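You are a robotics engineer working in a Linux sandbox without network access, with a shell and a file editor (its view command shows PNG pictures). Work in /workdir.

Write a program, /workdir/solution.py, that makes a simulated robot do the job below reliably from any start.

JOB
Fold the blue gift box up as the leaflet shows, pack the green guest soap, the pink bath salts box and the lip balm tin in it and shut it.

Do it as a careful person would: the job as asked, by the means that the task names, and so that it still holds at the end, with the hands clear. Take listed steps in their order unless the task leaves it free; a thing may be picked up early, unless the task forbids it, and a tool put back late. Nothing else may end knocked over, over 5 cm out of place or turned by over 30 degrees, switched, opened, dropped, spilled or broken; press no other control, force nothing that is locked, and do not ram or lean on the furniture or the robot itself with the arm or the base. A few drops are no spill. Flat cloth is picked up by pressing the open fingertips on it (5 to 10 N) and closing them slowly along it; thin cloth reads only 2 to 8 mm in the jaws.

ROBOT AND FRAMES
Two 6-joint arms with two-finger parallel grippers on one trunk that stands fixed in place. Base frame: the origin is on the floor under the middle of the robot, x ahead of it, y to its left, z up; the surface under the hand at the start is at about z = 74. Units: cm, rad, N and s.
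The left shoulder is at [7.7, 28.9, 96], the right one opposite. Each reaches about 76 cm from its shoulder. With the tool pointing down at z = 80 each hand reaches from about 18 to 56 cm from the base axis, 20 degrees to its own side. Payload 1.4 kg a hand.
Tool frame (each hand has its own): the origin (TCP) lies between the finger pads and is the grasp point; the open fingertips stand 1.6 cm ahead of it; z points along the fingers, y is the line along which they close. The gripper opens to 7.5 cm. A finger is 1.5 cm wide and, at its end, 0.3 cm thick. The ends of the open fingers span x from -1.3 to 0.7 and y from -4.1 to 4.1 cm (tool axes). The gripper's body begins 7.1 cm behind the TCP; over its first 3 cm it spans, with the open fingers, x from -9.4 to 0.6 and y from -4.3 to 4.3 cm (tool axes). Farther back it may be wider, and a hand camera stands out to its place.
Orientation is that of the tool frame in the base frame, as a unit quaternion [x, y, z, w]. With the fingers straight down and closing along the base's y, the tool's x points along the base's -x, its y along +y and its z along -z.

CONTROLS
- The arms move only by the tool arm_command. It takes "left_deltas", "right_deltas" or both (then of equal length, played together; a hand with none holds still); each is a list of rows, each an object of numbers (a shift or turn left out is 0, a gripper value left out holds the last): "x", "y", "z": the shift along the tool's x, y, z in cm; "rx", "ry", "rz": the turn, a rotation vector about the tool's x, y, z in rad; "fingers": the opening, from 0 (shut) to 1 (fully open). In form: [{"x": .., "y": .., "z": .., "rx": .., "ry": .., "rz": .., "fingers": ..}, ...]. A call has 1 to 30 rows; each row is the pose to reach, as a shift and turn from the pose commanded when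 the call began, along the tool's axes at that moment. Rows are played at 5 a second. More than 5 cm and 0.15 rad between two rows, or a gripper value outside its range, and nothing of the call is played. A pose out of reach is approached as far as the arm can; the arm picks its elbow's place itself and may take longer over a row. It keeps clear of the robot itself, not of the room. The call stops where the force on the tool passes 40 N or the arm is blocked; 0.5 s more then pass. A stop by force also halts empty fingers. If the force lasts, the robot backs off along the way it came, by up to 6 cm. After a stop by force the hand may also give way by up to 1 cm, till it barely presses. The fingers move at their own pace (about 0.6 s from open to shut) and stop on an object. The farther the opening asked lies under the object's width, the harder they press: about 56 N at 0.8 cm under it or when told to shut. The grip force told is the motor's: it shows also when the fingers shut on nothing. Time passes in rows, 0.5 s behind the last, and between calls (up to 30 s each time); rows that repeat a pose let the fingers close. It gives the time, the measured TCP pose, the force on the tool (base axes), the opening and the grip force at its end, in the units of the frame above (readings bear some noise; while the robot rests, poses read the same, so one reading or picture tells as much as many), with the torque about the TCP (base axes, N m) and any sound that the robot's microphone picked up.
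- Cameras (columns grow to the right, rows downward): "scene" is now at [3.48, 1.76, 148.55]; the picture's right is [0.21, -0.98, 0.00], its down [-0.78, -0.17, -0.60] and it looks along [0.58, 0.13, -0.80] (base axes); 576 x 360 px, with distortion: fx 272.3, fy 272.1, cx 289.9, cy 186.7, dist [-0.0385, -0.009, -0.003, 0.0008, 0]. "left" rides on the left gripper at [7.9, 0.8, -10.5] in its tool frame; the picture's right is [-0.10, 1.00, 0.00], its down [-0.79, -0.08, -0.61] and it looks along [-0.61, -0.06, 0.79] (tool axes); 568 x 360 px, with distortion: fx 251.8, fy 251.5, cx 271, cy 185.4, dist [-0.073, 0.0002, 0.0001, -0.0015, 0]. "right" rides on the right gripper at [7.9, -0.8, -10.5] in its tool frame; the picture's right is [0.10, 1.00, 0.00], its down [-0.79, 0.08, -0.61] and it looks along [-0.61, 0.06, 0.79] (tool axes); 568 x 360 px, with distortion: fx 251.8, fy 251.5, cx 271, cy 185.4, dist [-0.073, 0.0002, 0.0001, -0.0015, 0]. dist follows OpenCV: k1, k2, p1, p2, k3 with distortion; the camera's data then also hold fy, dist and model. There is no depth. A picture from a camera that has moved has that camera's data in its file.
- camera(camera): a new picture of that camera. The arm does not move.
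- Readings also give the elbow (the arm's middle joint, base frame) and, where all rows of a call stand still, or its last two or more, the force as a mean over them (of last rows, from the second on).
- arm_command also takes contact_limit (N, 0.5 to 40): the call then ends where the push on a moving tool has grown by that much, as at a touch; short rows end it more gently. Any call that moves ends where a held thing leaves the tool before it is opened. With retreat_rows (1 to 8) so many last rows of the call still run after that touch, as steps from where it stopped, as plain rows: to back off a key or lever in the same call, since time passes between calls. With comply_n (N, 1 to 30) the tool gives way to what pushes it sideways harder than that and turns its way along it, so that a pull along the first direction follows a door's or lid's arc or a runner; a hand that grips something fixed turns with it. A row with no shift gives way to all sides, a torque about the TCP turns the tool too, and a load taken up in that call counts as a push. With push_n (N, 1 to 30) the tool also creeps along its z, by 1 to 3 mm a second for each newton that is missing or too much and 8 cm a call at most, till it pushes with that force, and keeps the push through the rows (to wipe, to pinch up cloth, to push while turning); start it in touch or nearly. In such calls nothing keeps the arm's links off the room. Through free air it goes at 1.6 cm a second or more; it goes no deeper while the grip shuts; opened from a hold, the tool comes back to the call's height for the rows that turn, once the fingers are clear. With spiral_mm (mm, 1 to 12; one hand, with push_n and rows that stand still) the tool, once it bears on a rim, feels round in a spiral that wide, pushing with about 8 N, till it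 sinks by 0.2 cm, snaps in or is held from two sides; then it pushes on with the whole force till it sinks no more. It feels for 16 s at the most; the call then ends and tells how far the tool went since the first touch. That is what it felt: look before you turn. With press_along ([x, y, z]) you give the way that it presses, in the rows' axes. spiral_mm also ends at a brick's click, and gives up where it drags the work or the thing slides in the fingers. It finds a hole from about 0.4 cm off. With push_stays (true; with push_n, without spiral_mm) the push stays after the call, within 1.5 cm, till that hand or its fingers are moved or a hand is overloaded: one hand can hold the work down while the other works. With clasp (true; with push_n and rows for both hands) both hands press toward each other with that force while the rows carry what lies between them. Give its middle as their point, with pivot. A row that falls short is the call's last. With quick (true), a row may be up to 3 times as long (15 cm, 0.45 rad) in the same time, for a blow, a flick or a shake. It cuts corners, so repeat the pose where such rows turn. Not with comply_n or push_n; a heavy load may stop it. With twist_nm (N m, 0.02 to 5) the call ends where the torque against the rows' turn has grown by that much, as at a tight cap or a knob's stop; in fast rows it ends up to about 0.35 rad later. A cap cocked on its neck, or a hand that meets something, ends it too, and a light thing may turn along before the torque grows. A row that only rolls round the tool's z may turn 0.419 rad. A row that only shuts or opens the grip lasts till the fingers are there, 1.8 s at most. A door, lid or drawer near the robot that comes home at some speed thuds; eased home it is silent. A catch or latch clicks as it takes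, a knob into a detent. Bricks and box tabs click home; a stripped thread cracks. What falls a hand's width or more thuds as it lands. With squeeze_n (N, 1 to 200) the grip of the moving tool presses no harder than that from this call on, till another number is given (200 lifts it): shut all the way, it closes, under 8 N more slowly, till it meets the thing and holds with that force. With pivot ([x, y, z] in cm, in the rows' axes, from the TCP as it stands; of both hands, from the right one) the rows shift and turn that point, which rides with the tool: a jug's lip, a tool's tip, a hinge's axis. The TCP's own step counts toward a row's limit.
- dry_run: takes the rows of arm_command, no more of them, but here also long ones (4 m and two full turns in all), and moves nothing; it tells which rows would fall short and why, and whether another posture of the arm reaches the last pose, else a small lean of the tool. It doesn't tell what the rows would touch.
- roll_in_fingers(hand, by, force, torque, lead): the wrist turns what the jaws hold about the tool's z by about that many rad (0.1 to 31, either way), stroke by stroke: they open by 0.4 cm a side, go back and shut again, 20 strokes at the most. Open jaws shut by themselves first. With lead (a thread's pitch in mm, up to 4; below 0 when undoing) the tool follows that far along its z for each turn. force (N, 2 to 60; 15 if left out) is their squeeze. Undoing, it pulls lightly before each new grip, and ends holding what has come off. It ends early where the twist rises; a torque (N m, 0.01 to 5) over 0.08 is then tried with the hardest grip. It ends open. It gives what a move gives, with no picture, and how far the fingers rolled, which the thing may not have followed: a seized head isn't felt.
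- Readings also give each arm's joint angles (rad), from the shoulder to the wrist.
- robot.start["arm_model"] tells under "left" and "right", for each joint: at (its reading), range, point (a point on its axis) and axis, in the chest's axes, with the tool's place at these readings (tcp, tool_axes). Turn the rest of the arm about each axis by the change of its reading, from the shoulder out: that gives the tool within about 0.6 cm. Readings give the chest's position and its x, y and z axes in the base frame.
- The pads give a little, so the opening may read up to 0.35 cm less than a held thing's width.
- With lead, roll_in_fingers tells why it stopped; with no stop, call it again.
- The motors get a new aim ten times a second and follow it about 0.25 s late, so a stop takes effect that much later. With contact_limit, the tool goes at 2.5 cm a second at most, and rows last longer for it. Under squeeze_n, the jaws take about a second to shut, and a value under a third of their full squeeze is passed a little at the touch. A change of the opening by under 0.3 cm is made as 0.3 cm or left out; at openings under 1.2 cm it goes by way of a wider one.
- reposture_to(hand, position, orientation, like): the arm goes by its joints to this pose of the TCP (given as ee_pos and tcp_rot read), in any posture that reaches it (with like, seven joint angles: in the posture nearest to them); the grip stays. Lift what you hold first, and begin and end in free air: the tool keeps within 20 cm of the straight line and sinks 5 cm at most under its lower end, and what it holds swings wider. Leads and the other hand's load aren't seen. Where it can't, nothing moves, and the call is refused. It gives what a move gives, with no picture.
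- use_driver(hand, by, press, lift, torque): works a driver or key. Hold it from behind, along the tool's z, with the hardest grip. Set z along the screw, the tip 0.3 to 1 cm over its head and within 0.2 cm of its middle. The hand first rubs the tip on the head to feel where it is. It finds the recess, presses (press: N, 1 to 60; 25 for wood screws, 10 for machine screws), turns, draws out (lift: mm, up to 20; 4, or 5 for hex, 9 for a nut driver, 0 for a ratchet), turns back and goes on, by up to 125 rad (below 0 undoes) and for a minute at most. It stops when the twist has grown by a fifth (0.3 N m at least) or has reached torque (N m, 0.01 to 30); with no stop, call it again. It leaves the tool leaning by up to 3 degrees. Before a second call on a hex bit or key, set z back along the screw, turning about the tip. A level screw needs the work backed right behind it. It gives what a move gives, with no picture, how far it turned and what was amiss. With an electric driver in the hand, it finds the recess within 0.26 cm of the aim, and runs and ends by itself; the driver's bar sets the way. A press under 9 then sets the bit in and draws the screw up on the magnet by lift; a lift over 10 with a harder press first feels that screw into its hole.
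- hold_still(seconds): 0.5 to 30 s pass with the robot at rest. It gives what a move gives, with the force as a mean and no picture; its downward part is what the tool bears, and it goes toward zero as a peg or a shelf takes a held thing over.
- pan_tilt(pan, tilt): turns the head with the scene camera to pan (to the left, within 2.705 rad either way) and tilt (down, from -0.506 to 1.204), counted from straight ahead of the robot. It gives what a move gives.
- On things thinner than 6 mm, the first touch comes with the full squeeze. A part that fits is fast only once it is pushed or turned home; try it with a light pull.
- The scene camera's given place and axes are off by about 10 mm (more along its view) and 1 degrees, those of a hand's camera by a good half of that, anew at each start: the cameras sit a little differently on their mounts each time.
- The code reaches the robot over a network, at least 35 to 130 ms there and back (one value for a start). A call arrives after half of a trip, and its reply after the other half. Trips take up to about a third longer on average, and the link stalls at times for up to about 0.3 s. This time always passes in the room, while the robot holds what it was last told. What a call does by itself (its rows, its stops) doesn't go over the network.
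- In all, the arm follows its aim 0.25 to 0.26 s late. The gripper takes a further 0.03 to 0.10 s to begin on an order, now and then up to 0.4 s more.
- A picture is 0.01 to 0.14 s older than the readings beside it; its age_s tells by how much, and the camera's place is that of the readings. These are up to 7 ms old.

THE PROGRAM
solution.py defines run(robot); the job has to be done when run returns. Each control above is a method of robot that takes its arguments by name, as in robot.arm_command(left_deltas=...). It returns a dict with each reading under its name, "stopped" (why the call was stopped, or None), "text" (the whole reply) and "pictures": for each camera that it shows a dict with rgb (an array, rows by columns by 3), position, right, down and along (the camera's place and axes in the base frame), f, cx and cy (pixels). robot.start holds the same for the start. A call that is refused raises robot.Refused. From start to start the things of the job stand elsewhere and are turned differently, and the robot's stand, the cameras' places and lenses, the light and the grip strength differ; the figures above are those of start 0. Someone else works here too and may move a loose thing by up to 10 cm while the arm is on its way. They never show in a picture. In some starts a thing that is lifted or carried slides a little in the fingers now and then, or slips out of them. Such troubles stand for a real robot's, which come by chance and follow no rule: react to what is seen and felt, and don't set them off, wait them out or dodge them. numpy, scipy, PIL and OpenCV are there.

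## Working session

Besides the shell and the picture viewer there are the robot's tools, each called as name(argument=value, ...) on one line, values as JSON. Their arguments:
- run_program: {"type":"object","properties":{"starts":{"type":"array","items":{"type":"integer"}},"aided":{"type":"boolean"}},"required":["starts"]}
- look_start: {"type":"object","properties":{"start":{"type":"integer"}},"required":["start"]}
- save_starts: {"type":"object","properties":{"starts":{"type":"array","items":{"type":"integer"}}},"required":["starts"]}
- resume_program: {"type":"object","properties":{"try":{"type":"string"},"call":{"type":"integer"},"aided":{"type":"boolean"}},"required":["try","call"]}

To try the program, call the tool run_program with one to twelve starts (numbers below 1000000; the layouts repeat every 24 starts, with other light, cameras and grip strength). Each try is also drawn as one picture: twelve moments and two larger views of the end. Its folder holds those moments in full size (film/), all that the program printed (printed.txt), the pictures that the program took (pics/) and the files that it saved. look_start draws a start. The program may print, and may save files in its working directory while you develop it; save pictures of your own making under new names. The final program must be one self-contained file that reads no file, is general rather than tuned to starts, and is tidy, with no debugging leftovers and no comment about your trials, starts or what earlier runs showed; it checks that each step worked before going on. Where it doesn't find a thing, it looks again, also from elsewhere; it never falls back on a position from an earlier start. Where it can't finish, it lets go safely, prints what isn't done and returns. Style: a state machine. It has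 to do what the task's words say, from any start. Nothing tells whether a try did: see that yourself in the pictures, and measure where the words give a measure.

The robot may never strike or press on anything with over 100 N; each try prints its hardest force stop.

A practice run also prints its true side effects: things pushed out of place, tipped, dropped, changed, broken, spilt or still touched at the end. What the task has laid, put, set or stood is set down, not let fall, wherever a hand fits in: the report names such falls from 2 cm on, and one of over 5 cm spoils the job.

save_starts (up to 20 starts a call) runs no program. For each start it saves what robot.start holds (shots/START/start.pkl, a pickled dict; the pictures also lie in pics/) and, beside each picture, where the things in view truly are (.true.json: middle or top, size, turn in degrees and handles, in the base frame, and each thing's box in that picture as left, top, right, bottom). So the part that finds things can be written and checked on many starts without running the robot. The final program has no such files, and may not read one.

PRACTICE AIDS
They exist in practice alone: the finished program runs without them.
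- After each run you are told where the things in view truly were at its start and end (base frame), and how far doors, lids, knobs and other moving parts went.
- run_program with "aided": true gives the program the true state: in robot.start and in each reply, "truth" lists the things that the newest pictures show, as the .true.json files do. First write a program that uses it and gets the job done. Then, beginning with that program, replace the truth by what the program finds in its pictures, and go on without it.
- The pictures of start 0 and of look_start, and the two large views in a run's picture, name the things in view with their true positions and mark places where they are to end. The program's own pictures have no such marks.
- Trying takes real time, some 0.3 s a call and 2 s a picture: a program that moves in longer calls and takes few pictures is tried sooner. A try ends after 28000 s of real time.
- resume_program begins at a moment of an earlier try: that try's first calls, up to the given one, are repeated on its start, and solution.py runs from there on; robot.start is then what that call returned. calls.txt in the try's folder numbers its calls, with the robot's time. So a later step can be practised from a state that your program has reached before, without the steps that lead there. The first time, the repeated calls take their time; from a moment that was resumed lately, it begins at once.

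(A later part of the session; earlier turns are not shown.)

run_program(starts=[100,103,108,111,112,113,115,116,119,121,122,123])

```text
start 100: the program ran to its end; ended at 540 s after 314 calls; force stops 0; side effects: none; picture: runs/089_start100/film.png
truly, at the start (base frame, cm): blue gift box middle [44.3, 17.7, 74.1], turned -63.0 degrees; green guest soap middle [41.9, -27.6, 75.4], turned 178.0 degrees; blue gift box inside top [44.7, 17.8, 74.3], turned -63.0 degrees; pink bath salts box middle [42.1, -19.8, 75.4], turned 178.0 degrees; lip balm tin middle [42.3, -12.0, 75.3], turned 178.0 degrees; blue gift box front wall middle [36.3, 13.6, 74.1], turned to 0.0 degrees (shut 90.0, open 0.0); blue gift box right front ear middle [41.8, 2.8, 74.1], turned to -0.0 degrees (shut 90.0, open 0.0); wooden gift tray middle [42.1, -19.8, 74.5], turned 178.0 degrees; blue gift box left front ear middle [30.9, 24.5, 74.1], turned to -0.0 degrees (shut 90.0, open 0.0); blue gift box right outer wall middle [50.2, 6.0, 74.1], turned to -0.0 degrees (shut 90.0, open 0.0); blue gift box left outer wall middle [38.5, 29.3, 74.1], turned to -0.0 degrees (shut 90.0, open 0.0); blue gift box right wall top middle [51.7, 2.9, 74.1], turned to 0.0 degrees (shut 90.0, open 0.0); blue gift box left wall top middle [37.0, 32.4, 74.1], turned to 0.0 degrees (shut 90.0, open 0.0); blue gift box back wall middle [52.4, 21.7, 74.1], turned to -0.0 degrees (shut 90.0, open 0.0); blue gift box right inner wall middle [53.2, -0.1, 74.1], turned to 0.0 degrees (shut 90.0, open 0.0); blue gift box left inner wall middle [35.4, 35.5, 74.1], turned to 0.0 degrees (shut 90.0, open 0.0)
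truly, at the end (base frame, cm): blue gift box middle [38.4, 17.6, 74.1], turned -101.0 degrees; green guest soap middle [41.9, -27.6, 75.4], turned 178.0 degrees; blue gift box inside top [38.8, 17.6, 74.3], turned -101.0 degrees; pink bath salts box middle [42.1, -19.8, 75.4], turned 178.0 degrees; lip balm tin middle [42.3, -12.0, 75.3], turned 178.0 degrees; blue gift box left front ear middle [32.8, 31.0, 76.3], turned to -1.3 degrees (shut 90.0, open 0.0); blue gift box left inner wall middle [42.1, 37.2, 74.2], turned to -0.0 degrees (shut 90.0, open 0.0); blue gift box left wall top middle [41.5, 33.8, 74.2], turned to -0.1 degrees (shut 90.0, open 0.0); blue gift box front wall middle [30.5, 19.1, 76.4], turned to 45.6 degrees (shut 90.0, open 0.0); blue gift box left outer wall middle [40.8, 30.4, 74.2], turned to 0.1 degrees (shut 90.0, open 0.0); wooden gift tray middle [42.1, -19.8, 74.5], turned 178.0 degrees; blue gift box left back ear middle [49.0, 25.4, 76.8], turned to 89.1 degrees (shut 90.0, open 0.0); blue gift box right front ear middle [28.4, 7.2, 76.3], turned to 0.5 degrees (shut 90.0, open 0.0); blue gift box back wall middle [47.4, 16.0, 74.2], turned to 0.0 degrees (shut 90.0, open 0.0); blue gift box right inner wall middle [34.8, -1.9, 74.2], turned to -0.1 degrees (shut 90.0, open 0.0); blue gift box right outer wall middle [36.0, 4.9, 74.2], turned to 0.2 degrees (shut 90.0, open 0.0)
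truly, parts that move: blue gift box front wall turns from 90 (shut) to 0 (open) degrees: 0 at the start, 0 to 94.5 on the way, 45.6 at the end; blue gift box right front ear turns from 90 (shut) to 0 (open) degrees: -0 at the start, -0.2 to 0.6 on the way, 0.5 at the end; blue gift box left front ear turns from 90 (shut) to 0 (open) degrees: -0 at the start, -4.4 to 0.1 on the way, -1.3 at the end; blue gift box right outer wall turns from 90 (shut) to 0 (open) degrees: -0 at the start, -0.1 to 3.5 on the way, 0.2 at the end; blue gift box left outer wall turns from 90 (shut) to 0 (open) degrees: -0 at the start, -0 to 2.6 on the way, 0.1 at the end; blue gift box right wall top turns from 90 (shut) to 0 (open) degrees: 0 at the start, -0.1 to 0.5 on the way, -0.1 at the end; blue gift box left wall top turns from 90 (shut) to 0 (open) degrees: 0 at the start, -0.1 to 0.4 on the way, -0.1 at the end; blue gift box back wall turns from 90 (shut) to 0 (open) degrees: -0 at the start, -1.1 to 1.8 on the way, 0 at the end
front wall: the front has not stayed up
stopped in row 12 (right hand): the arm was blocked (hand on something outside); the commanded pose is now the measured one
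stopped in row 10 (right hand): the arm was blocked (hand on something outside); the commanded pose is now the measured one
left front ear: the fingers do not hold the front ear
stopped in row 12 (right hand): the arm was blocked (hand on something outside); the commanded pose is now the measured one
left front ear: the fingers do not hold the front ear
left front ear: the fingers do not hold the front ear
left front ear: the fingers do not hold the front ear
Not done: left front ear, left inner wall, right back ear, right front ear, right inner wall, draw in further, back wall, right outer wall, lock the right side, clamp the side, left outer wall, lock the left side, place the box, pick a gift, put the gift in, right wing, left wing, tuck flap, lower the lid, shut the lid, inspect

start 103: the program ran to its end; ended at 1059 s after 524 calls; force stops 0; side effects: none; picture: runs/089_start103/film.png
truly, at the start (base frame, cm): blue gift box middle [52.4, 10.7, 74.1], turned 11.0 degrees; green guest soap middle [43.2, -24.3, 75.4], turned 123.0 degrees; blue gift box inside top [52.4, 11.1, 74.3], turned 11.0 degrees; pink bath salts box middle [49.7, -20.1, 75.4], turned 123.0 degrees; lip balm tin middle [56.3, -15.8, 75.3], turned 123.0 degrees; wooden gift tray middle [49.7, -20.1, 74.5], turned 123.0 degrees; blue gift box left front ear middle [42.2, -0.3, 74.1], turned to -0.0 degrees (shut 90.0, open 0.0); blue gift box left inner wall middle [32.9, 7.0, 74.1], turned to 0.0 degrees (shut 90.0, open 0.0); blue gift box left wall top middle [36.2, 7.7, 74.1], turned to 0.0 degrees (shut 90.0, open 0.0); blue gift box left outer wall middle [39.7, 8.3, 74.1], turned to -0.0 degrees (shut 90.0, open 0.0); blue gift box left back ear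 middle [38.9, 17.2, 74.1], turned to 0.0 degrees (shut 90.0, open 0.0); blue gift box front wall middle [54.1, 1.9, 74.1], turned to 0.0 degrees (shut 90.0, open 0.0); blue gift box left lid wing middle [38.2, 26.4, 74.1], turned to 0.0 degrees (shut 90.0, open 0.0); blue gift box back wall middle [50.7, 19.7, 74.1], turned to -0.0 degrees (shut 90.0, open 0.0); blue gift box lid middle [49.1, 28.4, 74.1], turned to -0.0 degrees (shut 90.0, open 0.0); blue gift box right front ear middle [66.0, 4.2, 74.1], turned to -0.0 degrees (shut 90.0, open 0.0)
truly, at the end (base frame, cm): blue gift box middle [38.8, 10.5, 74.1], turned -87.0 degrees; blue gift box left wall top middle [38.3, 20.0, 80.5], turned to 81.3 degrees (shut 90.0, open 0.0); blue gift box left front ear middle [35.0, 19.8, 77.2], turned to 89.5 degrees (shut 90.0, open 0.0); blue gift box left outer wall middle [38.3, 20.3, 77.3], turned to 89.6 degrees (shut 90.0, open 0.0); blue gift box left inner wall middle [38.3, 19.6, 77.5], turned to 98.0 degrees (shut 90.0, open 0.0); blue gift box left lid wing middle [38.4, 19.2, 77.9], turned to 89.1 degrees (shut 90.0, open 0.0); blue gift box left back ear middle [41.5, 20.1, 77.1], turned to 89.5 degrees (shut 90.0, open 0.0); wooden gift tray middle [48.5, -21.2, 74.5], turned 126.0 degrees; blue gift box front wall middle [32.8, 10.2, 77.3], turned to 89.2 degrees (shut 90.0, open 0.0); blue gift box tuck flap middle [33.1, 10.2, 77.2], turned to 88.5 degrees (shut 90.0, open 0.0); blue gift box lid middle [38.8, 10.5, 80.2], turned to 91.1 degrees (shut 90.0, open 0.0); blue gift box right wall top middle [39.2, 1.0, 80.5], turned to 83.5 degrees (shut 90.0, open 0.0); blue gift box back wall middle [44.6, 10.7, 77.3], turned to 91.2 degrees (shut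 90.0, open 0.0); blue gift box right front ear middle [35.9, 0.8, 77.2], turned to 89.5 degrees (shut 90.0, open 0.0); blue gift box right outer wall middle [39.2, 0.6, 77.3], turned to 89.6 degrees (shut 90.0, open 0.0); blue gift box right inner wall middle [39.2, 1.3, 77.4], turned to 95.8 degrees (shut 90.0, open 0.0)
truly, parts that move: blue gift box left front ear turns from 90 (shut) to 0 (open) degrees: -0 at the start, -30.2 to 140.5 on the way, 89.5 at the end; blue gift box left inner wall turns from 90 (shut) to 0 (open) degrees: 0 at the start, -0.1 to 107.9 on the way, 98 at the end; blue gift box left wall top turns from 90 (shut) to 0 (open) degrees: 0 at the start, 0 to 156.8 on the way, 81.3 at the end; blue gift box left outer wall turns from 90 (shut) to 0 (open) degrees: -0 at the start, -0 to 90.4 on the way, 89.6 at the end; blue gift box left back ear turns from 90 (shut) to 0 (open) degrees: 0 at the start, -0.1 to 160.3 on the way, 89.5 at the end; blue gift box front wall turns from 90 (shut) to 0 (open) degrees: 0 at the start, 0 to 147.5 on the way, 89.2 at the end; blue gift box left lid wing turns from 90 (shut) to 0 (open) degrees: 0 at the start, -0.4 to 172 on the way, 89.1 at the end; blue gift box back wall turns from 90 (shut) to 0 (open) degrees: -0 at the start, -1.1 to 92.3 on the way, 91.2 at the end
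stopped in row 11 (right hand): the arm was blocked; the commanded pose is now the measured one
The box is folded, packed and shut.

start 108: the program ran to its end; ended at 1043 s after 513 calls; force stops 0; side effects: none; picture: runs/089_start108/film.png
truly, at the start (base frame, cm): blue gift box middle [40.3, 20.7, 74.2], turned -130.0 degrees; green guest soap middle [33.3, -19.7, 75.4], turned 122.0 degrees; blue gift box inside top [40.6, 20.5, 74.3], turned -130.0 degrees; pink bath salts box middle [40.0, -15.6, 75.4], turned 122.0 degrees; lip balm tin middle [46.6, -11.5, 75.3], turned 122.0 degrees; blue gift box front wall middle [33.4, 26.5, 74.2], turned to -0.0 degrees (shut 90.0, open 0.0); blue gift box right outer wall middle [31.9, 10.8, 74.2], turned to -0.0 degrees (shut 90.0, open 0.0); blue gift box right front ear middle [25.7, 17.2, 74.2], turned to -0.0 degrees (shut 90.0, open 0.0); wooden gift tray middle [39.9, -15.6, 74.5], turned 122.0 degrees; blue gift box right wall top middle [29.7, 8.1, 74.2], turned to 0.0 degrees (shut 90.0, open 0.0); blue gift box back wall middle [47.2, 14.9, 74.2], turned to -0.0 degrees (shut 90.0, open 0.0); blue gift box right back ear middle [39.3, 5.7, 74.2], turned to -0.0 degrees (shut 90.0, open 0.0); blue gift box right inner wall middle [27.5, 5.5, 74.2], turned to 0.0 degrees (shut 90.0, open 0.0); blue gift box right lid wing middle [47.0, 0.7, 74.2], turned to -0.0 degrees (shut 90.0, open 0.0); blue gift box left front ear middle [41.3, 35.7, 74.2], turned to -0.0 degrees (shut 90.0, open 0.0); blue gift box left outer wall middle [48.7, 30.7, 74.2], turned to -0.0 degrees (shut 90.0, open 0.0)
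truly, at the end (base frame, cm): blue gift box middle [38.6, 10.7, 74.1], turned -87.0 degrees; blue gift box left wall top middle [38.0, 20.2, 80.5], turned to 81.3 degrees (shut 90.0, open 0.0); blue gift box left front ear middle [34.7, 20.0, 77.2], turned to 89.5 degrees (shut 90.0, open 0.0); blue gift box left outer wall middle [38.0, 20.5, 77.3], turned to 89.6 degrees (shut 90.0, open 0.0); blue gift box left inner wall middle [38.0, 19.8, 77.5], turned to 98.0 degrees (shut 90.0, open 0.0); blue gift box left lid wing middle [38.1, 19.4, 77.9], turned to 89.9 degrees (shut 90.0, open 0.0); blue gift box left back ear middle [41.2, 20.4, 77.1], turned to 89.5 degrees (shut 90.0, open 0.0); wooden gift tray middle [39.9, -15.6, 74.5], turned 122.0 degrees; blue gift box lid middle [38.6, 10.7, 80.2], turned to 91.1 degrees (shut 90.0, open 0.0); blue gift box front wall middle [32.6, 10.4, 77.3], turned to 89.2 degrees (shut 90.0, open 0.0); blue gift box tuck flap middle [32.9, 10.4, 77.2], turned to 88.5 degrees (shut 90.0, open 0.0); blue gift box back wall middle [44.4, 11.0, 77.3], turned to 91.2 degrees (shut 90.0, open 0.0); blue gift box right wall top middle [39.1, 1.2, 80.5], turned to 83.0 degrees (shut 90.0, open 0.0); blue gift box right front ear middle [35.8, 1.0, 77.2], turned to 89.5 degrees (shut 90.0, open 0.0); blue gift box right outer wall middle [39.1, 0.9, 77.3], turned to 89.6 degrees (shut 90.0, open 0.0); blue gift box right inner wall middle [39.1, 1.6, 77.4], turned to 96.3 degrees (shut 90.0, open 0.0)
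truly, parts that move: blue gift box front wall turns from 90 (shut) to 0 (open) degrees: -0 at the start, -0 to 142.8 on the way, 89.2 at the end; blue gift box right outer wall turns from 90 (shut) to 0 (open) degrees: -0 at the start, -0.1 to 90.4 on the way, 89.6 at the end; blue gift box right front ear turns from 90 (shut) to 0 (open) degrees: -0 at the start, -18 to 141 on the way, 89.5 at the end; blue gift box right wall top turns from 90 (shut) to 0 (open) degrees: 0 at the start, -0.1 to 156.8 on the way, 83 at the end; blue gift box back wall turns from 90 (shut) to 0 (open) degrees: -0 at the start, -0.4 to 92.3 on the way, 91.2 at the end; blue gift box right back ear turns from 90 (shut) to 0 (open) degrees: -0 at the start, -0.2 to 160.3 on the way, 89.5 at the end; blue gift box right inner wall turns from 90 (shut) to 0 (open) degrees: 0 at the start, 0 to 104.4 on the way, 96.3 at the end; blue gift box right lid wing turns from 90 (shut) to 0 (open) degrees: -0 at the start, -2.8 to 172 on the way, 89.2 at the end
stopped in row 12 (right hand): the arm was blocked (hand on something outside); the commanded pose is now the measured one
The box is folded, packed and shut.

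start 111: the program ran to its end; ended at 1055 s after 545 calls; force stops 1, the hardest at 40 N; side effects: none; picture: runs/089_start111/film.png
truly, at the start (base frame, cm): blue gift box middle [52.9, 13.4, 74.1], turned 108.0 degrees; green guest soap middle [48.5, -14.8, 75.4], turned 4.0 degrees; blue gift box inside top [52.5, 13.3, 74.3], turned 108.0 degrees; pink bath salts box middle [49.0, -22.6, 75.4], turned 4.0 degrees; lip balm tin middle [49.6, -30.4, 75.3], turned 4.0 degrees; blue gift box right lid wing middle [32.3, 18.2, 74.1], turned to 0.0 degrees (shut 90.0, open 0.0); blue gift box lid middle [35.8, 7.8, 74.1], turned to -0.0 degrees (shut 90.0, open 0.0); blue gift box tuck flap middle [27.7, 5.1, 74.1], turned to -0.0 degrees (shut 90.0, open 0.0); blue gift box right back ear middle [40.6, 22.1, 74.1], turned to 0.0 degrees (shut 90.0, open 0.0); blue gift box back wall middle [44.3, 10.6, 74.1], turned to -0.0 degrees (shut 90.0, open 0.0); wooden gift tray middle [49.0, -22.6, 74.5], turned 4.0 degrees; blue gift box left lid wing middle [39.3, -2.7, 74.1], turned to 0.0 degrees (shut 90.0, open 0.0); blue gift box right outer wall middle [48.8, 25.8, 74.1], turned to -0.0 degrees (shut 90.0, open 0.0); blue gift box left back ear middle [48.2, -0.9, 74.1], turned to 0.0 degrees (shut 90.0, open 0.0); blue gift box right wall top middle [47.7, 29.1, 74.1], turned to 0.0 degrees (shut 90.0, open 0.0); blue gift box right inner wall middle [46.6, 32.3, 74.1], turned to 0.0 degrees (shut 90.0, open 0.0)
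truly, at the end (base frame, cm): blue gift box middle [38.3, 9.2, 74.1], turned -89.0 degrees; green guest soap middle [39.4, 15.2, 75.3], turned 1.0 degrees; blue gift box left wall top middle [38.1, 18.7, 80.5], turned to 83.2 degrees (shut 90.0, open 0.0); blue gift box left front ear middle [34.8, 18.6, 77.2], turned to 89.5 degrees (shut 90.0, open 0.0); blue gift box left outer wall middle [38.1, 19.0, 77.3], turned to 89.6 degrees (shut 90.0, open 0.0); blue gift box left inner wall middle [38.1, 18.3, 77.4], turned to 96.1 degrees (shut 90.0, open 0.0); blue gift box left lid wing middle [38.2, 17.9, 77.9], turned to 89.7 degrees (shut 90.0, open 0.0); blue gift box left back ear middle [41.3, 18.7, 77.1], turned to 89.5 degrees (shut 90.0, open 0.0); blue gift box front wall middle [32.4, 9.0, 77.3], turned to 89.2 degrees (shut 90.0, open 0.0); blue gift box lid middle [38.3, 9.2, 80.2], turned to 91.1 degrees (shut 90.0, open 0.0); blue gift box tuck flap middle [32.7, 9.1, 77.2], turned to 88.5 degrees (shut 90.0, open 0.0); wooden gift tray middle [49.0, -22.6, 74.5], turned 4.0 degrees; blue gift box back wall middle [44.1, 9.3, 77.3], turned to 91.2 degrees (shut 90.0, open 0.0); blue gift box right wall top middle [38.5, -0.4, 80.5], turned to 83.9 degrees (shut 90.0, open 0.0); blue gift box right outer wall middle [38.5, -0.7, 77.3], turned to 89.6 degrees (shut 90.0, open 0.0); blue gift box right inner wall middle [38.5, 0.0, 77.4], turned to 95.4 degrees (shut 90.0, open 0.0)
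truly, parts that move: blue gift box right lid wing turns from 90 (shut) to 0 (open) degrees: 0 at the start, -1.1 to 172 on the way, 90.5 at the end; blue gift box lid turns from 90 (shut) to 0 (open) degrees: -0 at the start, -22.5 to 91.1 on the way, 91.1 at the end; blue gift box tuck flap turns from 90 (shut) to 0 (open) degrees: -0 at the start, -1.5 to 125.5 on the way, 88.5 at the end; blue gift box right back ear turns from 90 (shut) to 0 (open) degrees: 0 at the start, -0.1 to 162.7 on the way, 89.6 at the end; blue gift box back wall turns from 90 (shut) to 0 (open) degrees: -0 at the start, -0.6 to 92.3 on the way, 91.2 at the end; blue gift box left lid wing turns from 90 (shut) to 0 (open) degrees: 0 at the start, -0.4 to 172 on the way, 89.7 at the end; blue gift box right outer wall turns from 90 (shut) to 0 (open) degrees: -0 at the start, -0.1 to 90.5 on the way, 89.6 at the end; blue gift box left back ear turns from 90 (shut) to 0 (open) degrees: 0 at the start, 0 to 158.2 on the way, 89.5 at the end
fetch the blank: stopped in row 8 (left hand): the force on the tool passed its limit at 40 N (the readings are from after the stop); the commanded pose is now the measured one
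The box is folded, packed and shut.

start 112: the program ran to its end; ended at 542 s after 301 calls; force stops 0; side effects: none; picture: runs/089_start112/film.png
truly, at the start (base frame, cm): blue gift box middle [39.6, 23.4, 74.1], turned -70.0 degrees; green guest soap middle [47.0, -25.7, 75.4], turned -144.0 degrees; blue gift box inside top [39.9, 23.5, 74.3], turned -70.0 degrees; pink bath salts box middle [42.4, -19.4, 75.4], turned -144.0 degrees; lip balm tin middle [37.8, -13.0, 75.3], turned -144.0 degrees; blue gift box front wall middle [31.1, 20.3, 74.1], turned to 0.0 degrees (shut 90.0, open 0.0); blue gift box right front ear middle [35.4, 8.9, 74.1], turned to -0.0 degrees (shut 90.0, open 0.0); blue gift box right outer wall middle [44.1, 11.2, 74.1], turned to -0.0 degrees (shut 90.0, open 0.0); wooden gift tray middle [42.4, -19.4, 74.5], turned -144.0 degrees; blue gift box right wall top middle [45.3, 7.9, 74.1], turned to 0.0 degrees (shut 90.0, open 0.0); blue gift box back wall middle [48.1, 26.5, 74.1], turned to -0.0 degrees (shut 90.0, open 0.0); blue gift box left front ear middle [27.0, 31.7, 74.1], turned to -0.0 degrees (shut 90.0, open 0.0); blue gift box left outer wall middle [35.0, 35.6, 74.1], turned to -0.0 degrees (shut 90.0, open 0.0); blue gift box right back ear middle [52.1, 15.1, 74.1], turned to 0.0 degrees (shut 90.0, open 0.0); blue gift box right inner wall middle [46.5, 4.7, 74.1], turned to 0.0 degrees (shut 90.0, open 0.0); blue gift box left wall top middle [33.8, 38.8, 74.1], turned to 0.0 degrees (shut 90.0, open 0.0)
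truly, at the end (base frame, cm): blue gift box middle [40.5, 19.5, 74.1], turned -97.0 degrees; green guest soap middle [47.0, -25.7, 75.4], turned -144.0 degrees; blue gift box inside top [40.9, 19.5, 74.3], turned -97.0 degrees; pink bath salts box middle [42.4, -19.4, 75.4], turned -144.0 degrees; lip balm tin middle [37.8, -13.0, 75.3], turned -144.0 degrees; blue gift box left front ear middle [35.6, 30.0, 78.1], turned to 81.8 degrees (shut 90.0, open 0.0); blue gift box left inner wall middle [42.2, 35.1, 77.9], turned to 3.7 degrees (shut 90.0, open 0.0); blue gift box left wall top middle [42.3, 35.5, 74.5], turned to 93.9 degrees (shut 90.0, open 0.0); blue gift box front wall middle [32.5, 20.4, 76.5], turned to 48.0 degrees (shut 90.0, open 0.0); blue gift box left outer wall middle [41.9, 32.5, 74.2], turned to 0.0 degrees (shut 90.0, open 0.0); wooden gift tray middle [42.4, -19.4, 74.5], turned -144.0 degrees; blue gift box left back ear middle [50.4, 28.2, 76.8], turned to 84.9 degrees (shut 90.0, open 0.0); blue gift box right front ear middle [31.2, 8.4, 76.4], turned to 0.8 degrees (shut 90.0, open 0.0); blue gift box back wall middle [49.5, 18.5, 74.2], turned to 0.0 degrees (shut 90.0, open 0.0); blue gift box right outer wall middle [39.0, 6.6, 74.2], turned to 0.1 degrees (shut 90.0, open 0.0); blue gift box left lid wing middle [59.6, 28.5, 74.2], turned to 0.3 degrees (shut 90.0, open 0.0)
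truly, parts that move: blue gift box front wall turns from 90 (shut) to 0 (open) degrees: 0 at the start, 0 to 96.8 on the way, 48 at the end; blue gift box right front ear turns from 90 (shut) to 0 (open) degrees: -0 at the start, -0.2 to 0.8 on the way, 0.8 at the end; blue gift box right outer wall turns from 90 (shut) to 0 (open) degrees: -0 at the start, -0.1 to 1.9 on the way, 0.1 at the end; blue gift box right wall top turns from 90 (shut) to 0 (open) degrees: 0 at the start, 0 to 0.8 on the way, 0.3 at the end; blue gift box back wall turns from 90 (shut) to 0 (open) degrees: -0 at the start, -0.3 to 0.8 on the way, 0 at the end; blue gift box left front ear turns from 90 (shut) to 0 (open) degrees: -0 at the start, -0 to 138 on the way, 81.8 at the end; blue gift box left outer wall turns from 90 (shut) to 0 (open) degrees: -0 at the start, -0.1 to 4.4 on the way, 0 at the end; blue gift box right back ear turns from 90 (shut) to 0 (open) degrees: 0 at the start, 0 to 160.6 on the way, 96 at the end
stopped in row 12 (right hand): the arm was blocked (hand on something outside); the commanded pose is now the measured one
stopped in row 9 (right hand): the arm was blocked (hand on something outside); the commanded pose is now the measured one
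right front ear: the fingers do not hold the front ear
right front ear: the fingers do not hold the front ear
right front ear: the fingers do not hold the front ear
right front ear: the fingers do not hold the front ear
Not done: right front ear, right inner wall, draw in further, back wall, right outer wall, lock the right side, clamp the side, left outer wall, lock the left side, place the box, pick a gift, put the gift in, right wing, left wing, tuck flap, lower the lid, shut the lid, inspect

start 113: the program ran to its end; ended at 1045 s after 544 calls; force stops 0; side effects: none; picture: runs/089_start113/film.png
truly, at the start (base frame, cm): blue gift box middle [48.8, 25.1, 74.1], turned -100.0 degrees; green guest soap middle [72.2, -23.3, 75.4], turned -111.0 degrees; blue gift box inside top [49.2, 25.1, 74.3], turned -100.0 degrees; pink bath salts box middle [64.9, -20.4, 75.4], turned -111.0 degrees; lip balm tin middle [57.6, -17.6, 75.3], turned -111.0 degrees; blue gift box right front ear middle [38.0, 14.7, 74.1], turned to -0.0 degrees (shut 90.0, open 0.0); blue gift box right inner wall middle [45.4, 5.5, 74.1], turned to 0.0 degrees (shut 90.0, open 0.0); blue gift box right wall top middle [46.0, 8.9, 74.1], turned to 0.0 degrees (shut 90.0, open 0.0); blue gift box right outer wall middle [46.6, 12.3, 74.1], turned to -0.0 degrees (shut 90.0, open 0.0); blue gift box front wall middle [39.9, 26.7, 74.1], turned to 0.0 degrees (shut 90.0, open 0.0); wooden gift tray middle [64.9, -20.4, 74.5], turned -111.0 degrees; blue gift box right back ear middle [55.6, 11.7, 74.1], turned to 0.0 degrees (shut 90.0, open 0.0); blue gift box left front ear middle [42.1, 38.6, 74.1], turned to -0.0 degrees (shut 90.0, open 0.0); blue gift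 box back wall middle [57.8, 23.6, 74.1], turned to -0.0 degrees (shut 90.0, open 0.0)
truly, at the end (base frame, cm): blue gift box middle [40.2, 9.6, 74.1], turned -90.0 degrees; green guest soap middle [40.7, 4.1, 75.3], turned -180.0 degrees; blue gift box inside top [40.6, 9.6, 74.3], turned -90.0 degrees; blue gift box left wall top middle [40.2, 19.1, 80.5], turned to 83.1 degrees (shut 90.0, open 0.0); blue gift box left front ear middle [36.9, 19.1, 77.2], turned to 89.5 degrees (shut 90.0, open 0.0); blue gift box left outer wall middle [40.2, 19.4, 77.3], turned to 89.6 degrees (shut 90.0, open 0.0); blue gift box left inner wall middle [40.2, 18.7, 77.4], turned to 96.2 degrees (shut 90.0, open 0.0); blue gift box left lid wing middle [40.2, 18.3, 77.9], turned to 89.1 degrees (shut 90.0, open 0.0); blue gift box left back ear middle [43.4, 19.1, 77.1], turned to 89.5 degrees (shut 90.0, open 0.0); blue gift box front wall middle [34.2, 9.6, 77.3], turned to 89.2 degrees (shut 90.0, open 0.0); blue gift box tuck flap middle [34.5, 9.6, 77.2], turned to 88.5 degrees (shut 90.0, open 0.0); blue gift box lid middle [40.2, 9.6, 80.2], turned to 91.1 degrees (shut 90.0, open 0.0); blue gift box right wall top middle [40.2, 0.0, 80.5], turned to 86.7 degrees (shut 90.0, open 0.0); blue gift box back wall middle [46.0, 9.6, 77.3], turned to 91.2 degrees (shut 90.0, open 0.0); blue gift box right outer wall middle [40.2, -0.3, 77.3], turned to 89.6 degrees (shut 90.0, open 0.0); blue gift box right inner wall middle [40.2, 0.4, 77.4], turned to 92.7 degrees (shut 90.0, open 0.0)
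truly, parts that move: blue gift box right front ear turns from 90 (shut) to 0 (open) degrees: -0 at the start, -27.2 to 140.8 on the way, 89.5 at the end; blue gift box right inner wall turns from 90 (shut) to 0 (open) degrees: 0 at the start, 0 to 110.1 on the way, 92.7 at the end; blue gift box right wall top turns from 90 (shut) to 0 (open) degrees: 0 at the start, 0 to 157 on the way, 86.7 at the end; blue gift box right outer wall turns from 90 (shut) to 0 (open) degrees: -0 at the start, -0.1 to 90.6 on the way, 89.6 at the end; blue gift box front wall turns from 90 (shut) to 0 (open) degrees: 0 at the start, 0 to 146.1 on the way, 89.2 at the end; blue gift box right back ear turns from 90 (shut) to 0 (open) degrees: 0 at the start, 0 to 164.3 on the way, 89.5 at the end; blue gift box left front ear turns from 90 (shut) to 0 (open) degrees: -0 at the start, -27.2 to 140.4 on the way, 89.5 at the end; blue gift box back wall turns from 90 (shut) to 0 (open) degrees: -0 at the start, -0.3 to 92.3 on the way, 91.2 at the end
pick a gift: the fingers do not hold the tin
The box is folded, packed and shut.

start 115: the program ran to its end; ended at 160 s after 126 calls; force stops 0; side effects: none; picture: runs/089_start115/film.png
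truly, at the start (base frame, cm): blue gift box middle [49.3, 20.6, 74.1], turned -91.0 degrees; green guest soap middle [61.4, -6.7, 75.4], turned -2.0 degrees; blue gift box inside top [49.7, 20.6, 74.3], turned -91.0 degrees; pink bath salts box middle [61.2, -14.5, 75.4], turned -2.0 degrees; lip balm tin middle [60.9, -22.3, 75.3], turned -2.0 degrees; blue gift box right front ear middle [40.2, 8.6, 74.1], turned to -0.0 degrees (shut 90.0, open 0.0); blue gift box front wall middle [40.3, 20.8, 74.1], turned to 0.0 degrees (shut 90.0, open 0.0); blue gift box right inner wall middle [48.9, 0.7, 74.1], turned to 0.0 degrees (shut 90.0, open 0.0); blue gift box right outer wall middle [49.1, 7.6, 74.1], turned to -0.0 degrees (shut 90.0, open 0.0); blue gift box right wall top middle [49.0, 4.1, 74.1], turned to 0.0 degrees (shut 90.0, open 0.0); blue gift box left front ear middle [40.7, 32.9, 74.1], turned to -0.0 degrees (shut 90.0, open 0.0); wooden gift tray middle [61.2, -14.5, 74.5], turned -2.0 degrees; blue gift box right back ear middle [58.0, 8.3, 74.1], turned to 0.0 degrees (shut 90.0, open 0.0); blue gift box left outer wall middle [49.6, 33.6, 74.1], turned to -0.0 degrees (shut 90.0, open 0.0); blue gift box back wall middle [58.4, 20.4, 74.1], turned to -0.0 degrees (shut 90.0, open 0.0); blue gift box left wall top middle [49.7, 37.1, 74.1], turned to 0.0 degrees (shut 90.0, open 0.0)
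truly, at the end (base frame, cm): blue gift box middle [43.8, 13.9, 74.2], turned -90.0 degrees; green guest soap middle [61.4, -6.7, 75.4], turned -2.0 degrees; blue gift box inside top [44.2, 13.9, 74.3], turned -90.0 degrees; pink bath salts box middle [61.2, -14.5, 75.4], turned -2.0 degrees; lip balm tin middle [60.9, -22.3, 75.3], turned -2.0 degrees; blue gift box left front ear middle [35.0, 26.1, 74.2], turned to 0.3 degrees (shut 90.0, open 0.0); blue gift box left inner wall middle [43.9, 33.8, 74.2], turned to -0.0 degrees (shut 90.0, open 0.0); blue gift box left wall top middle [43.9, 30.4, 74.2], turned to 0.6 degrees (shut 90.0, open 0.0); blue gift box left outer wall middle [43.9, 26.9, 74.1], turned to -0.0 degrees (shut 90.0, open 0.0); blue gift box front wall middle [34.8, 13.9, 74.2], turned to 0.2 degrees (shut 90.0, open 0.0); blue gift box left back ear middle [52.8, 25.9, 74.2], turned to 0.2 degrees (shut 90.0, open 0.0); blue gift box right inner wall middle [43.6, -6.0, 74.2], turned to 0.0 degrees (shut 90.0, open 0.0); blue gift box right wall top middle [43.7, -2.6, 74.2], turned to 0.1 degrees (shut 90.0, open 0.0); blue gift box right front ear middle [34.8, 1.8, 74.2], turned to -0.0 degrees (shut 90.0, open 0.0)
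truly, parts that move: blue gift box right front ear turns from 90 (shut) to 0 (open) degrees: -0 at the start, -0 to -0 on the way, -0 at the end; blue gift box front wall turns from 90 (shut) to 0 (open) degrees: 0 at the start, 0 to 0.2 on the way, 0.2 at the end; blue gift box right inner wall turns from 90 (shut) to 0 (open) degrees: 0 at the start, 0 to 0 on the way, 0 at the end; blue gift box right outer wall turns from 90 (shut) to 0 (open) degrees: -0 at the start, -0.1 to -0 on the way, -0 at the end; blue gift box right wall top turns from 90 (shut) to 0 (open) degrees: 0 at the start, 0 to 0.7 on the way, 0.1 at the end; blue gift box left front ear turns from 90 (shut) to 0 (open) degrees: -0 at the start, -0 to 0.3 on the way, 0.3 at the end; blue gift box right back ear turns from 90 (shut) to 0 (open) degrees: 0 at the start, 0 to 0 on the way, 0 at the end; blue gift box left outer wall turns from 90 (shut) to 0 (open) degrees: -0 at the start, -0.1 to -0 on the way, -0 at the end
calibrate: the right camera did not make out the blank
calibrate: the right camera did not make out the blank
calibrate: the right camera did not make out the blank
calibrate: the right camera did not make out the blank
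Not done: calibrate, square the blank, left back ear, front crease, front wall, draw in, left front ear, left inner wall, right back ear, right front ear, right inner wall, draw in further, back wall, right outer wall, lock the right side, clamp the side, left outer wall, lock the left side, place the box, pick a gift, put the gift in, right wing, left wing, tuck flap, lower the lid, shut the lid, inspect

start 116: the program ran to its end; ended at 1027 s after 512 calls; force stops 0; side effects: none; picture: runs/089_start116/film.png
truly, at the start (base frame, cm): blue gift box middle [46.2, -3.7, 74.1], turned 6.0 degrees; green guest soap middle [41.3, -23.7, 75.4], turned 10.0 degrees; blue gift box inside top [46.1, -3.3, 74.3], turned 6.0 degrees; pink bath salts box middle [42.7, -31.4, 75.4], turned 10.0 degrees; lip balm tin middle [44.1, -39.0, 75.3], turned 10.0 degrees; blue gift box left back ear middle [33.2, 3.9, 74.1], turned to 0.0 degrees (shut 90.0, open 0.0); blue gift box left inner wall middle [26.4, -5.8, 74.1], turned to -0.0 degrees (shut 90.0, open 0.0); blue gift box left wall top middle [29.8, -5.4, 74.1], turned to -0.0 degrees (shut 90.0, open 0.0); blue gift box left outer wall middle [33.2, -5.1, 74.1], turned to -0.0 degrees (shut 90.0, open 0.0); wooden gift tray middle [42.7, -31.4, 74.5], turned 10.0 degrees; blue gift box left front ear middle [35.0, -13.9, 74.1], turned to -0.0 degrees (shut 90.0, open 0.0); blue gift box left lid wing middle [33.3, 13.0, 74.1], turned to 0.0 degrees (shut 90.0, open 0.0); blue gift box back wall middle [45.2, 5.3, 74.1], turned to -0.0 degrees (shut 90.0, open 0.0); blue gift box lid middle [44.3, 14.1, 74.1], turned to -0.0 degrees (shut 90.0, open 0.0); blue gift box front wall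 middle [47.1, -12.7, 74.1], turned to 0.0 degrees (shut 90.0, open 0.0); blue gift box tuck flap middle [43.4, 22.6, 74.1], turned to -0.0 degrees (shut 90.0, open 0.0)
truly, at the end (base frame, cm): blue gift box middle [39.8, 10.4, 74.1], turned -87.0 degrees; wooden gift tray middle [42.7, -31.4, 74.5], turned 10.0 degrees; blue gift box left wall top middle [39.3, 19.9, 80.5], turned to 81.7 degrees (shut 90.0, open 0.0); blue gift box left front ear middle [36.0, 19.7, 77.2], turned to 89.5 degrees (shut 90.0, open 0.0); blue gift box left outer wall middle [39.3, 20.2, 77.3], turned to 89.6 degrees (shut 90.0, open 0.0); blue gift box left inner wall middle [39.3, 19.5, 77.4], turned to 97.6 degrees (shut 90.0, open 0.0); blue gift box left lid wing middle [39.4, 19.1, 77.9], turned to 89.1 degrees (shut 90.0, open 0.0); blue gift box left back ear middle [42.5, 20.1, 77.1], turned to 89.5 degrees (shut 90.0, open 0.0); blue gift box front wall middle [33.8, 10.1, 77.3], turned to 89.2 degrees (shut 90.0, open 0.0); blue gift box tuck flap middle [34.1, 10.1, 77.2], turned to 88.5 degrees (shut 90.0, open 0.0); blue gift box lid middle [39.8, 10.4, 80.2], turned to 91.1 degrees (shut 90.0, open 0.0); blue gift box right wall top middle [40.3, 0.9, 80.5], turned to 84.1 degrees (shut 90.0, open 0.0); blue gift box back wall middle [45.6, 10.7, 77.3], turned to 91.2 degrees (shut 90.0, open 0.0); blue gift box right front ear middle [36.9, 0.7, 77.2], turned to 89.5 degrees (shut 90.0, open 0.0); blue gift box right outer wall middle [40.3, 0.6, 77.3], turned to 89.6 degrees (shut 90.0, open 0.0); blue gift box right inner wall middle [40.2, 1.3, 77.4], turned to 95.2 degrees (shut 90.0, open 0.0)
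truly, parts that move: blue gift box left back ear turns from 90 (shut) to 0 (open) degrees: 0 at the start, 0 to 160.9 on the way, 89.5 at the end; blue gift box left inner wall turns from 90 (shut) to 0 (open) degrees: -0 at the start, -0 to 107.1 on the way, 97.6 at the end; blue gift box left wall top turns from 90 (shut) to 0 (open) degrees: -0 at the start, -0.1 to 156.7 on the way, 81.7 at the end; blue gift box left outer wall turns from 90 (shut) to 0 (open) degrees: -0 at the start, -0.1 to 90.4 on the way, 89.6 at the end; blue gift box left front ear turns from 90 (shut) to 0 (open) degrees: -0 at the start, -27.9 to 140.2 on the way, 89.5 at the end; blue gift box left lid wing turns from 90 (shut) to 0 (open) degrees: 0 at the start, -0.4 to 172 on the way, 89.1 at the end; blue gift box back wall turns from 90 (shut) to 0 (open) degrees: -0 at the start, -0.1 to 92.3 on the way, 91.2 at the end; blue gift box lid turns from 90 (shut) to 0 (open) degrees: -0 at the start, -22.9 to 91.1 on the way, 91.1 at the end
The box is folded, packed and shut.

start 119: the program ran to its end; ended at 954 s after 472 calls; force stops 0; side effects: none; picture: runs/089_start119/film.png
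truly, at the start (base frame, cm): blue gift box middle [44.5, 14.3, 74.1], turned -94.0 degrees; green guest soap middle [49.6, -20.5, 75.4], turned 75.0 degrees; blue gift box inside top [44.9, 14.3, 74.3], turned -94.0 degrees; pink bath salts box middle [57.1, -22.5, 75.4], turned 75.0 degrees; lip balm tin middle [64.6, -24.5, 75.3], turned 75.0 degrees; blue gift box front wall middle [35.5, 15.0, 74.1], turned to 0.0 degrees (shut 90.0, open 0.0); blue gift box right front ear middle [34.8, 2.9, 74.1], turned to -0.0 degrees (shut 90.0, open 0.0); blue gift box right outer wall middle [43.6, 1.4, 74.1], turned to -0.0 degrees (shut 90.0, open 0.0); blue gift box left front ear middle [36.5, 27.1, 74.1], turned to -0.0 degrees (shut 90.0, open 0.0); blue gift box right wall top middle [43.3, -2.1, 74.1], turned to 0.0 degrees (shut 90.0, open 0.0); blue gift box right inner wall middle [43.1, -5.5, 74.1], turned to 0.0 degrees (shut 90.0, open 0.0); blue gift box left outer wall middle [45.4, 27.3, 74.1], turned to -0.0 degrees (shut 90.0, open 0.0); blue gift box back wall middle [53.6, 13.7, 74.1], turned to -0.0 degrees (shut 90.0, open 0.0); blue gift box right back ear middle [52.5, 1.6, 74.1], turned to 0.0 degrees (shut 90.0, open 0.0); blue gift box left wall top middle [45.7, 30.8, 74.1], turned to 0.0 degrees (shut 90.0, open 0.0); blue gift box left back ear middle [54.3, 25.8, 74.1], turned to 0.0 degrees (shut 90.0, open 0.0)
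truly, at the end (base frame, cm): blue gift box middle [38.9, 10.2, 74.1], turned -84.0 degrees; lip balm tin middle [40.6, 4.7, 75.2], turned 76.0 degrees; blue gift box left wall top middle [38.0, 19.7, 80.5], turned to 83.6 degrees (shut 90.0, open 0.0); blue gift box left front ear middle [34.7, 19.4, 77.2], turned to 89.5 degrees (shut 90.0, open 0.0); blue gift box left outer wall middle [38.0, 20.0, 77.3], turned to 89.6 degrees (shut 90.0, open 0.0); blue gift box left inner wall middle [38.0, 19.3, 77.4], turned to 95.7 degrees (shut 90.0, open 0.0); blue gift box left lid wing middle [38.1, 18.9, 77.9], turned to 90.1 degrees (shut 90.0, open 0.0); blue gift box left back ear middle [41.2, 20.0, 77.1], turned to 89.5 degrees (shut 90.0, open 0.0); blue gift box lid middle [38.9, 10.2, 80.2], turned to 91.1 degrees (shut 90.0, open 0.0); blue gift box front wall middle [33.0, 9.6, 77.3], turned to 89.2 degrees (shut 90.0, open 0.0); blue gift box tuck flap middle [33.3, 9.7, 77.2], turned to 88.5 degrees (shut 90.0, open 0.0); blue gift box back wall middle [44.7, 10.8, 77.3], turned to 91.2 degrees (shut 90.0, open 0.0); blue gift box right wall top middle [39.8, 0.7, 80.5], turned to 86.5 degrees (shut 90.0, open 0.0); wooden gift tray middle [57.1, -22.5, 74.5], turned 75.0 degrees; blue gift box right outer wall middle [39.9, 0.4, 77.3], turned to 89.6 degrees (shut 90.0, open 0.0); blue gift box right inner wall middle [39.8, 1.1, 77.4], turned to 92.9 degrees (shut 90.0, open 0.0)
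truly, parts that move: blue gift box front wall turns from 90 (shut) to 0 (open) degrees: 0 at the start, 0 to 144.6 on the way, 89.2 at the end; blue gift box right front ear turns from 90 (shut) to 0 (open) degrees: -0 at the start, -23 to 141.2 on the way, 89.5 at the end; blue gift box right outer wall turns from 90 (shut) to 0 (open) degrees: -0 at the start, -0.1 to 90.6 on the way, 89.6 at the end; blue gift box left front ear turns from 90 (shut) to 0 (open) degrees: -0 at the start, -23 to 140.2 on the way, 89.5 at the end; blue gift box right wall top turns from 90 (shut) to 0 (open) degrees: 0 at the start, -0.1 to 156.9 on the way, 86.5 at the end; blue gift box right inner wall turns from 90 (shut) to 0 (open) degrees: 0 at the start, 0 to 106.7 on the way, 92.9 at the end; blue gift box left outer wall turns from 90 (shut) to 0 (open) degrees: -0 at the start, -0 to 90.4 on the way, 89.6 at the end; blue gift box back wall turns from 90 (shut) to 0 (open) degrees: -0 at the start, -0.9 to 92.3 on the way, 91.2 at the end
stopped in row 10 (right hand): the arm was blocked; the commanded pose is now the measured one
The box is folded, packed and shut.

start 121: the program ran to its end; ended at 1055 s after 536 calls; force stops 0; side effects: none; picture: runs/089_start121/film.png
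truly, at the start (base frame, cm): blue gift box middle [42.7, 20.6, 74.1], turned -27.0 degrees; green guest soap middle [36.6, -16.6, 75.4], turned 37.0 degrees; blue gift box inside top [42.8, 21.0, 74.3], turned -27.0 degrees; pink bath salts box middle [41.3, -22.8, 75.4], turned 37.0 degrees; lip balm tin middle [46.1, -29.1, 75.3], turned 37.0 degrees; blue gift box front wall middle [38.6, 12.5, 74.1], turned to 0.0 degrees (shut 90.0, open 0.0); blue gift box left front ear middle [27.8, 18.1, 74.1], turned to -0.0 degrees (shut 90.0, open 0.0); blue gift box left outer wall middle [31.0, 26.4, 74.1], turned to -0.0 degrees (shut 90.0, open 0.0); blue gift box left wall top middle [27.9, 28.0, 74.1], turned to -0.0 degrees (shut 90.0, open 0.0); blue gift box right front ear middle [49.5, 7.2, 74.1], turned to -0.0 degrees (shut 90.0, open 0.0); blue gift box left inner wall middle [24.9, 29.5, 74.1], turned to 0.0 degrees (shut 90.0, open 0.0); blue gift box back wall middle [46.7, 28.7, 74.1], turned to -0.0 degrees (shut 90.0, open 0.0); blue gift box left back ear middle [35.8, 34.0, 74.1], turned to 0.0 degrees (shut 90.0, open 0.0); blue gift box right outer wall middle [54.3, 14.8, 74.1], turned to -0.0 degrees (shut 90.0, open 0.0); wooden gift tray middle [41.3, -22.8, 74.5], turned 37.0 degrees; blue gift box right wall top middle [57.4, 13.2, 74.1], turned to 0.0 degrees (shut 90.0, open 0.0)
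truly, at the end (base frame, cm): blue gift box middle [39.7, 10.3, 74.1], turned -85.0 degrees; blue gift box left wall top middle [38.9, 19.7, 80.5], turned to 83.4 degrees (shut 90.0, open 0.0); wooden gift tray middle [41.3, -22.8, 74.5], turned 37.0 degrees; blue gift box left front ear middle [35.6, 19.5, 77.2], turned to 89.5 degrees (shut 90.0, open 0.0); blue gift box left outer wall middle [38.9, 20.1, 77.3], turned to 89.6 degrees (shut 90.0, open 0.0); blue gift box left inner wall middle [39.0, 19.4, 77.4], turned to 95.9 degrees (shut 90.0, open 0.0); blue gift box left lid wing middle [39.0, 18.9, 77.9], turned to 89.9 degrees (shut 90.0, open 0.0); blue gift box left back ear middle [42.1, 20.0, 77.1], turned to 89.5 degrees (shut 90.0, open 0.0); blue gift box lid middle [39.7, 10.3, 80.2], turned to 91.1 degrees (shut 90.0, open 0.0); blue gift box front wall middle [33.8, 9.8, 77.3], turned to 89.2 degrees (shut 90.0, open 0.0); blue gift box tuck flap middle [34.1, 9.8, 77.2], turned to 88.5 degrees (shut 90.0, open 0.0); blue gift box back wall middle [45.5, 10.7, 77.3], turned to 91.2 degrees (shut 90.0, open 0.0); blue gift box right wall top middle [40.4, 0.8, 80.5], turned to 84.9 degrees (shut 90.0, open 0.0); blue gift box right outer wall middle [40.5, 0.4, 77.3], turned to 89.6 degrees (shut 90.0, open 0.0); blue gift box right inner wall middle [40.4, 1.1, 77.4], turned to 94.5 degrees (shut 90.0, open 0.0); blue gift box right lid wing middle [40.4, 1.5, 77.9], turned to 89.1 degrees (shut 90.0, open 0.0)
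truly, parts that move: blue gift box front wall turns from 90 (shut) to 0 (open) degrees: 0 at the start, 0 to 144.7 on the way, 89.2 at the end; blue gift box left front ear turns from 90 (shut) to 0 (open) degrees: -0 at the start, -23.2 to 139.9 on the way, 89.5 at the end; blue gift box left outer wall turns from 90 (shut) to 0 (open) degrees: -0 at the start, -0.1 to 90.4 on the way, 89.6 at the end; blue gift box left wall top turns from 90 (shut) to 0 (open) degrees: -0 at the start, -0 to 157 on the way, 83.4 at the end; blue gift box right front ear turns from 90 (shut) to 0 (open) degrees: -0 at the start, -23.2 to 140.4 on the way, 89.5 at the end; blue gift box left inner wall turns from 90 (shut) to 0 (open) degrees: 0 at the start, 0 to 110.4 on the way, 95.9 at the end; blue gift box back wall turns from 90 (shut) to 0 (open) degrees: -0 at the start, -0.3 to 92.3 on the way, 91.2 at the end; blue gift box left back ear turns from 90 (shut) to 0 (open) degrees: 0 at the start, 0 to 159.5 on the way, 89.5 at the end
The box is folded, packed and shut.

start 122: the program ran to its end; ended at 976 s after 505 calls; force stops 0; side effects: none; picture: runs/089_start122/film.png
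truly, at the start (base frame, cm): blue gift box middle [45.6, 24.0, 74.1], turned -96.0 degrees; green guest soap middle [37.9, -20.6, 75.4], turned 137.0 degrees; blue gift box inside top [46.0, 24.0, 74.3], turned -96.0 degrees; pink bath salts box middle [43.2, -14.9, 75.4], turned 137.0 degrees; lip balm tin middle [48.5, -9.2, 75.3], turned 137.0 degrees; blue gift box right front ear middle [35.5, 12.8, 74.1], turned to -0.0 degrees (shut 90.0, open 0.0); blue gift box front wall middle [36.6, 24.9, 74.1], turned to 0.0 degrees (shut 90.0, open 0.0); blue gift box right outer wall middle [44.3, 11.1, 74.1], turned to -0.0 degrees (shut 90.0, open 0.0); wooden gift tray middle [43.2, -14.9, 74.5], turned 137.0 degrees; blue gift box right wall top middle [44.0, 7.6, 74.1], turned to 0.0 degrees (shut 90.0, open 0.0); blue gift box right inner wall middle [43.7, 4.2, 74.1], turned to 0.0 degrees (shut 90.0, open 0.0); blue gift box right back ear middle [53.3, 11.1, 74.1], turned to 0.0 degrees (shut 90.0, open 0.0); blue gift box back wall middle [54.6, 23.2, 74.1], turned to -0.0 degrees (shut 90.0, open 0.0); blue gift box left front ear middle [37.9, 37.0, 74.1], turned to -0.0 degrees (shut 90.0, open 0.0); blue gift box left outer wall middle [46.9, 37.0, 74.1], turned to -0.0 degrees (shut 90.0, open 0.0); blue gift box left wall top middle [47.2, 40.4, 74.1], turned to 0.0 degrees (shut 90.0, open 0.0)
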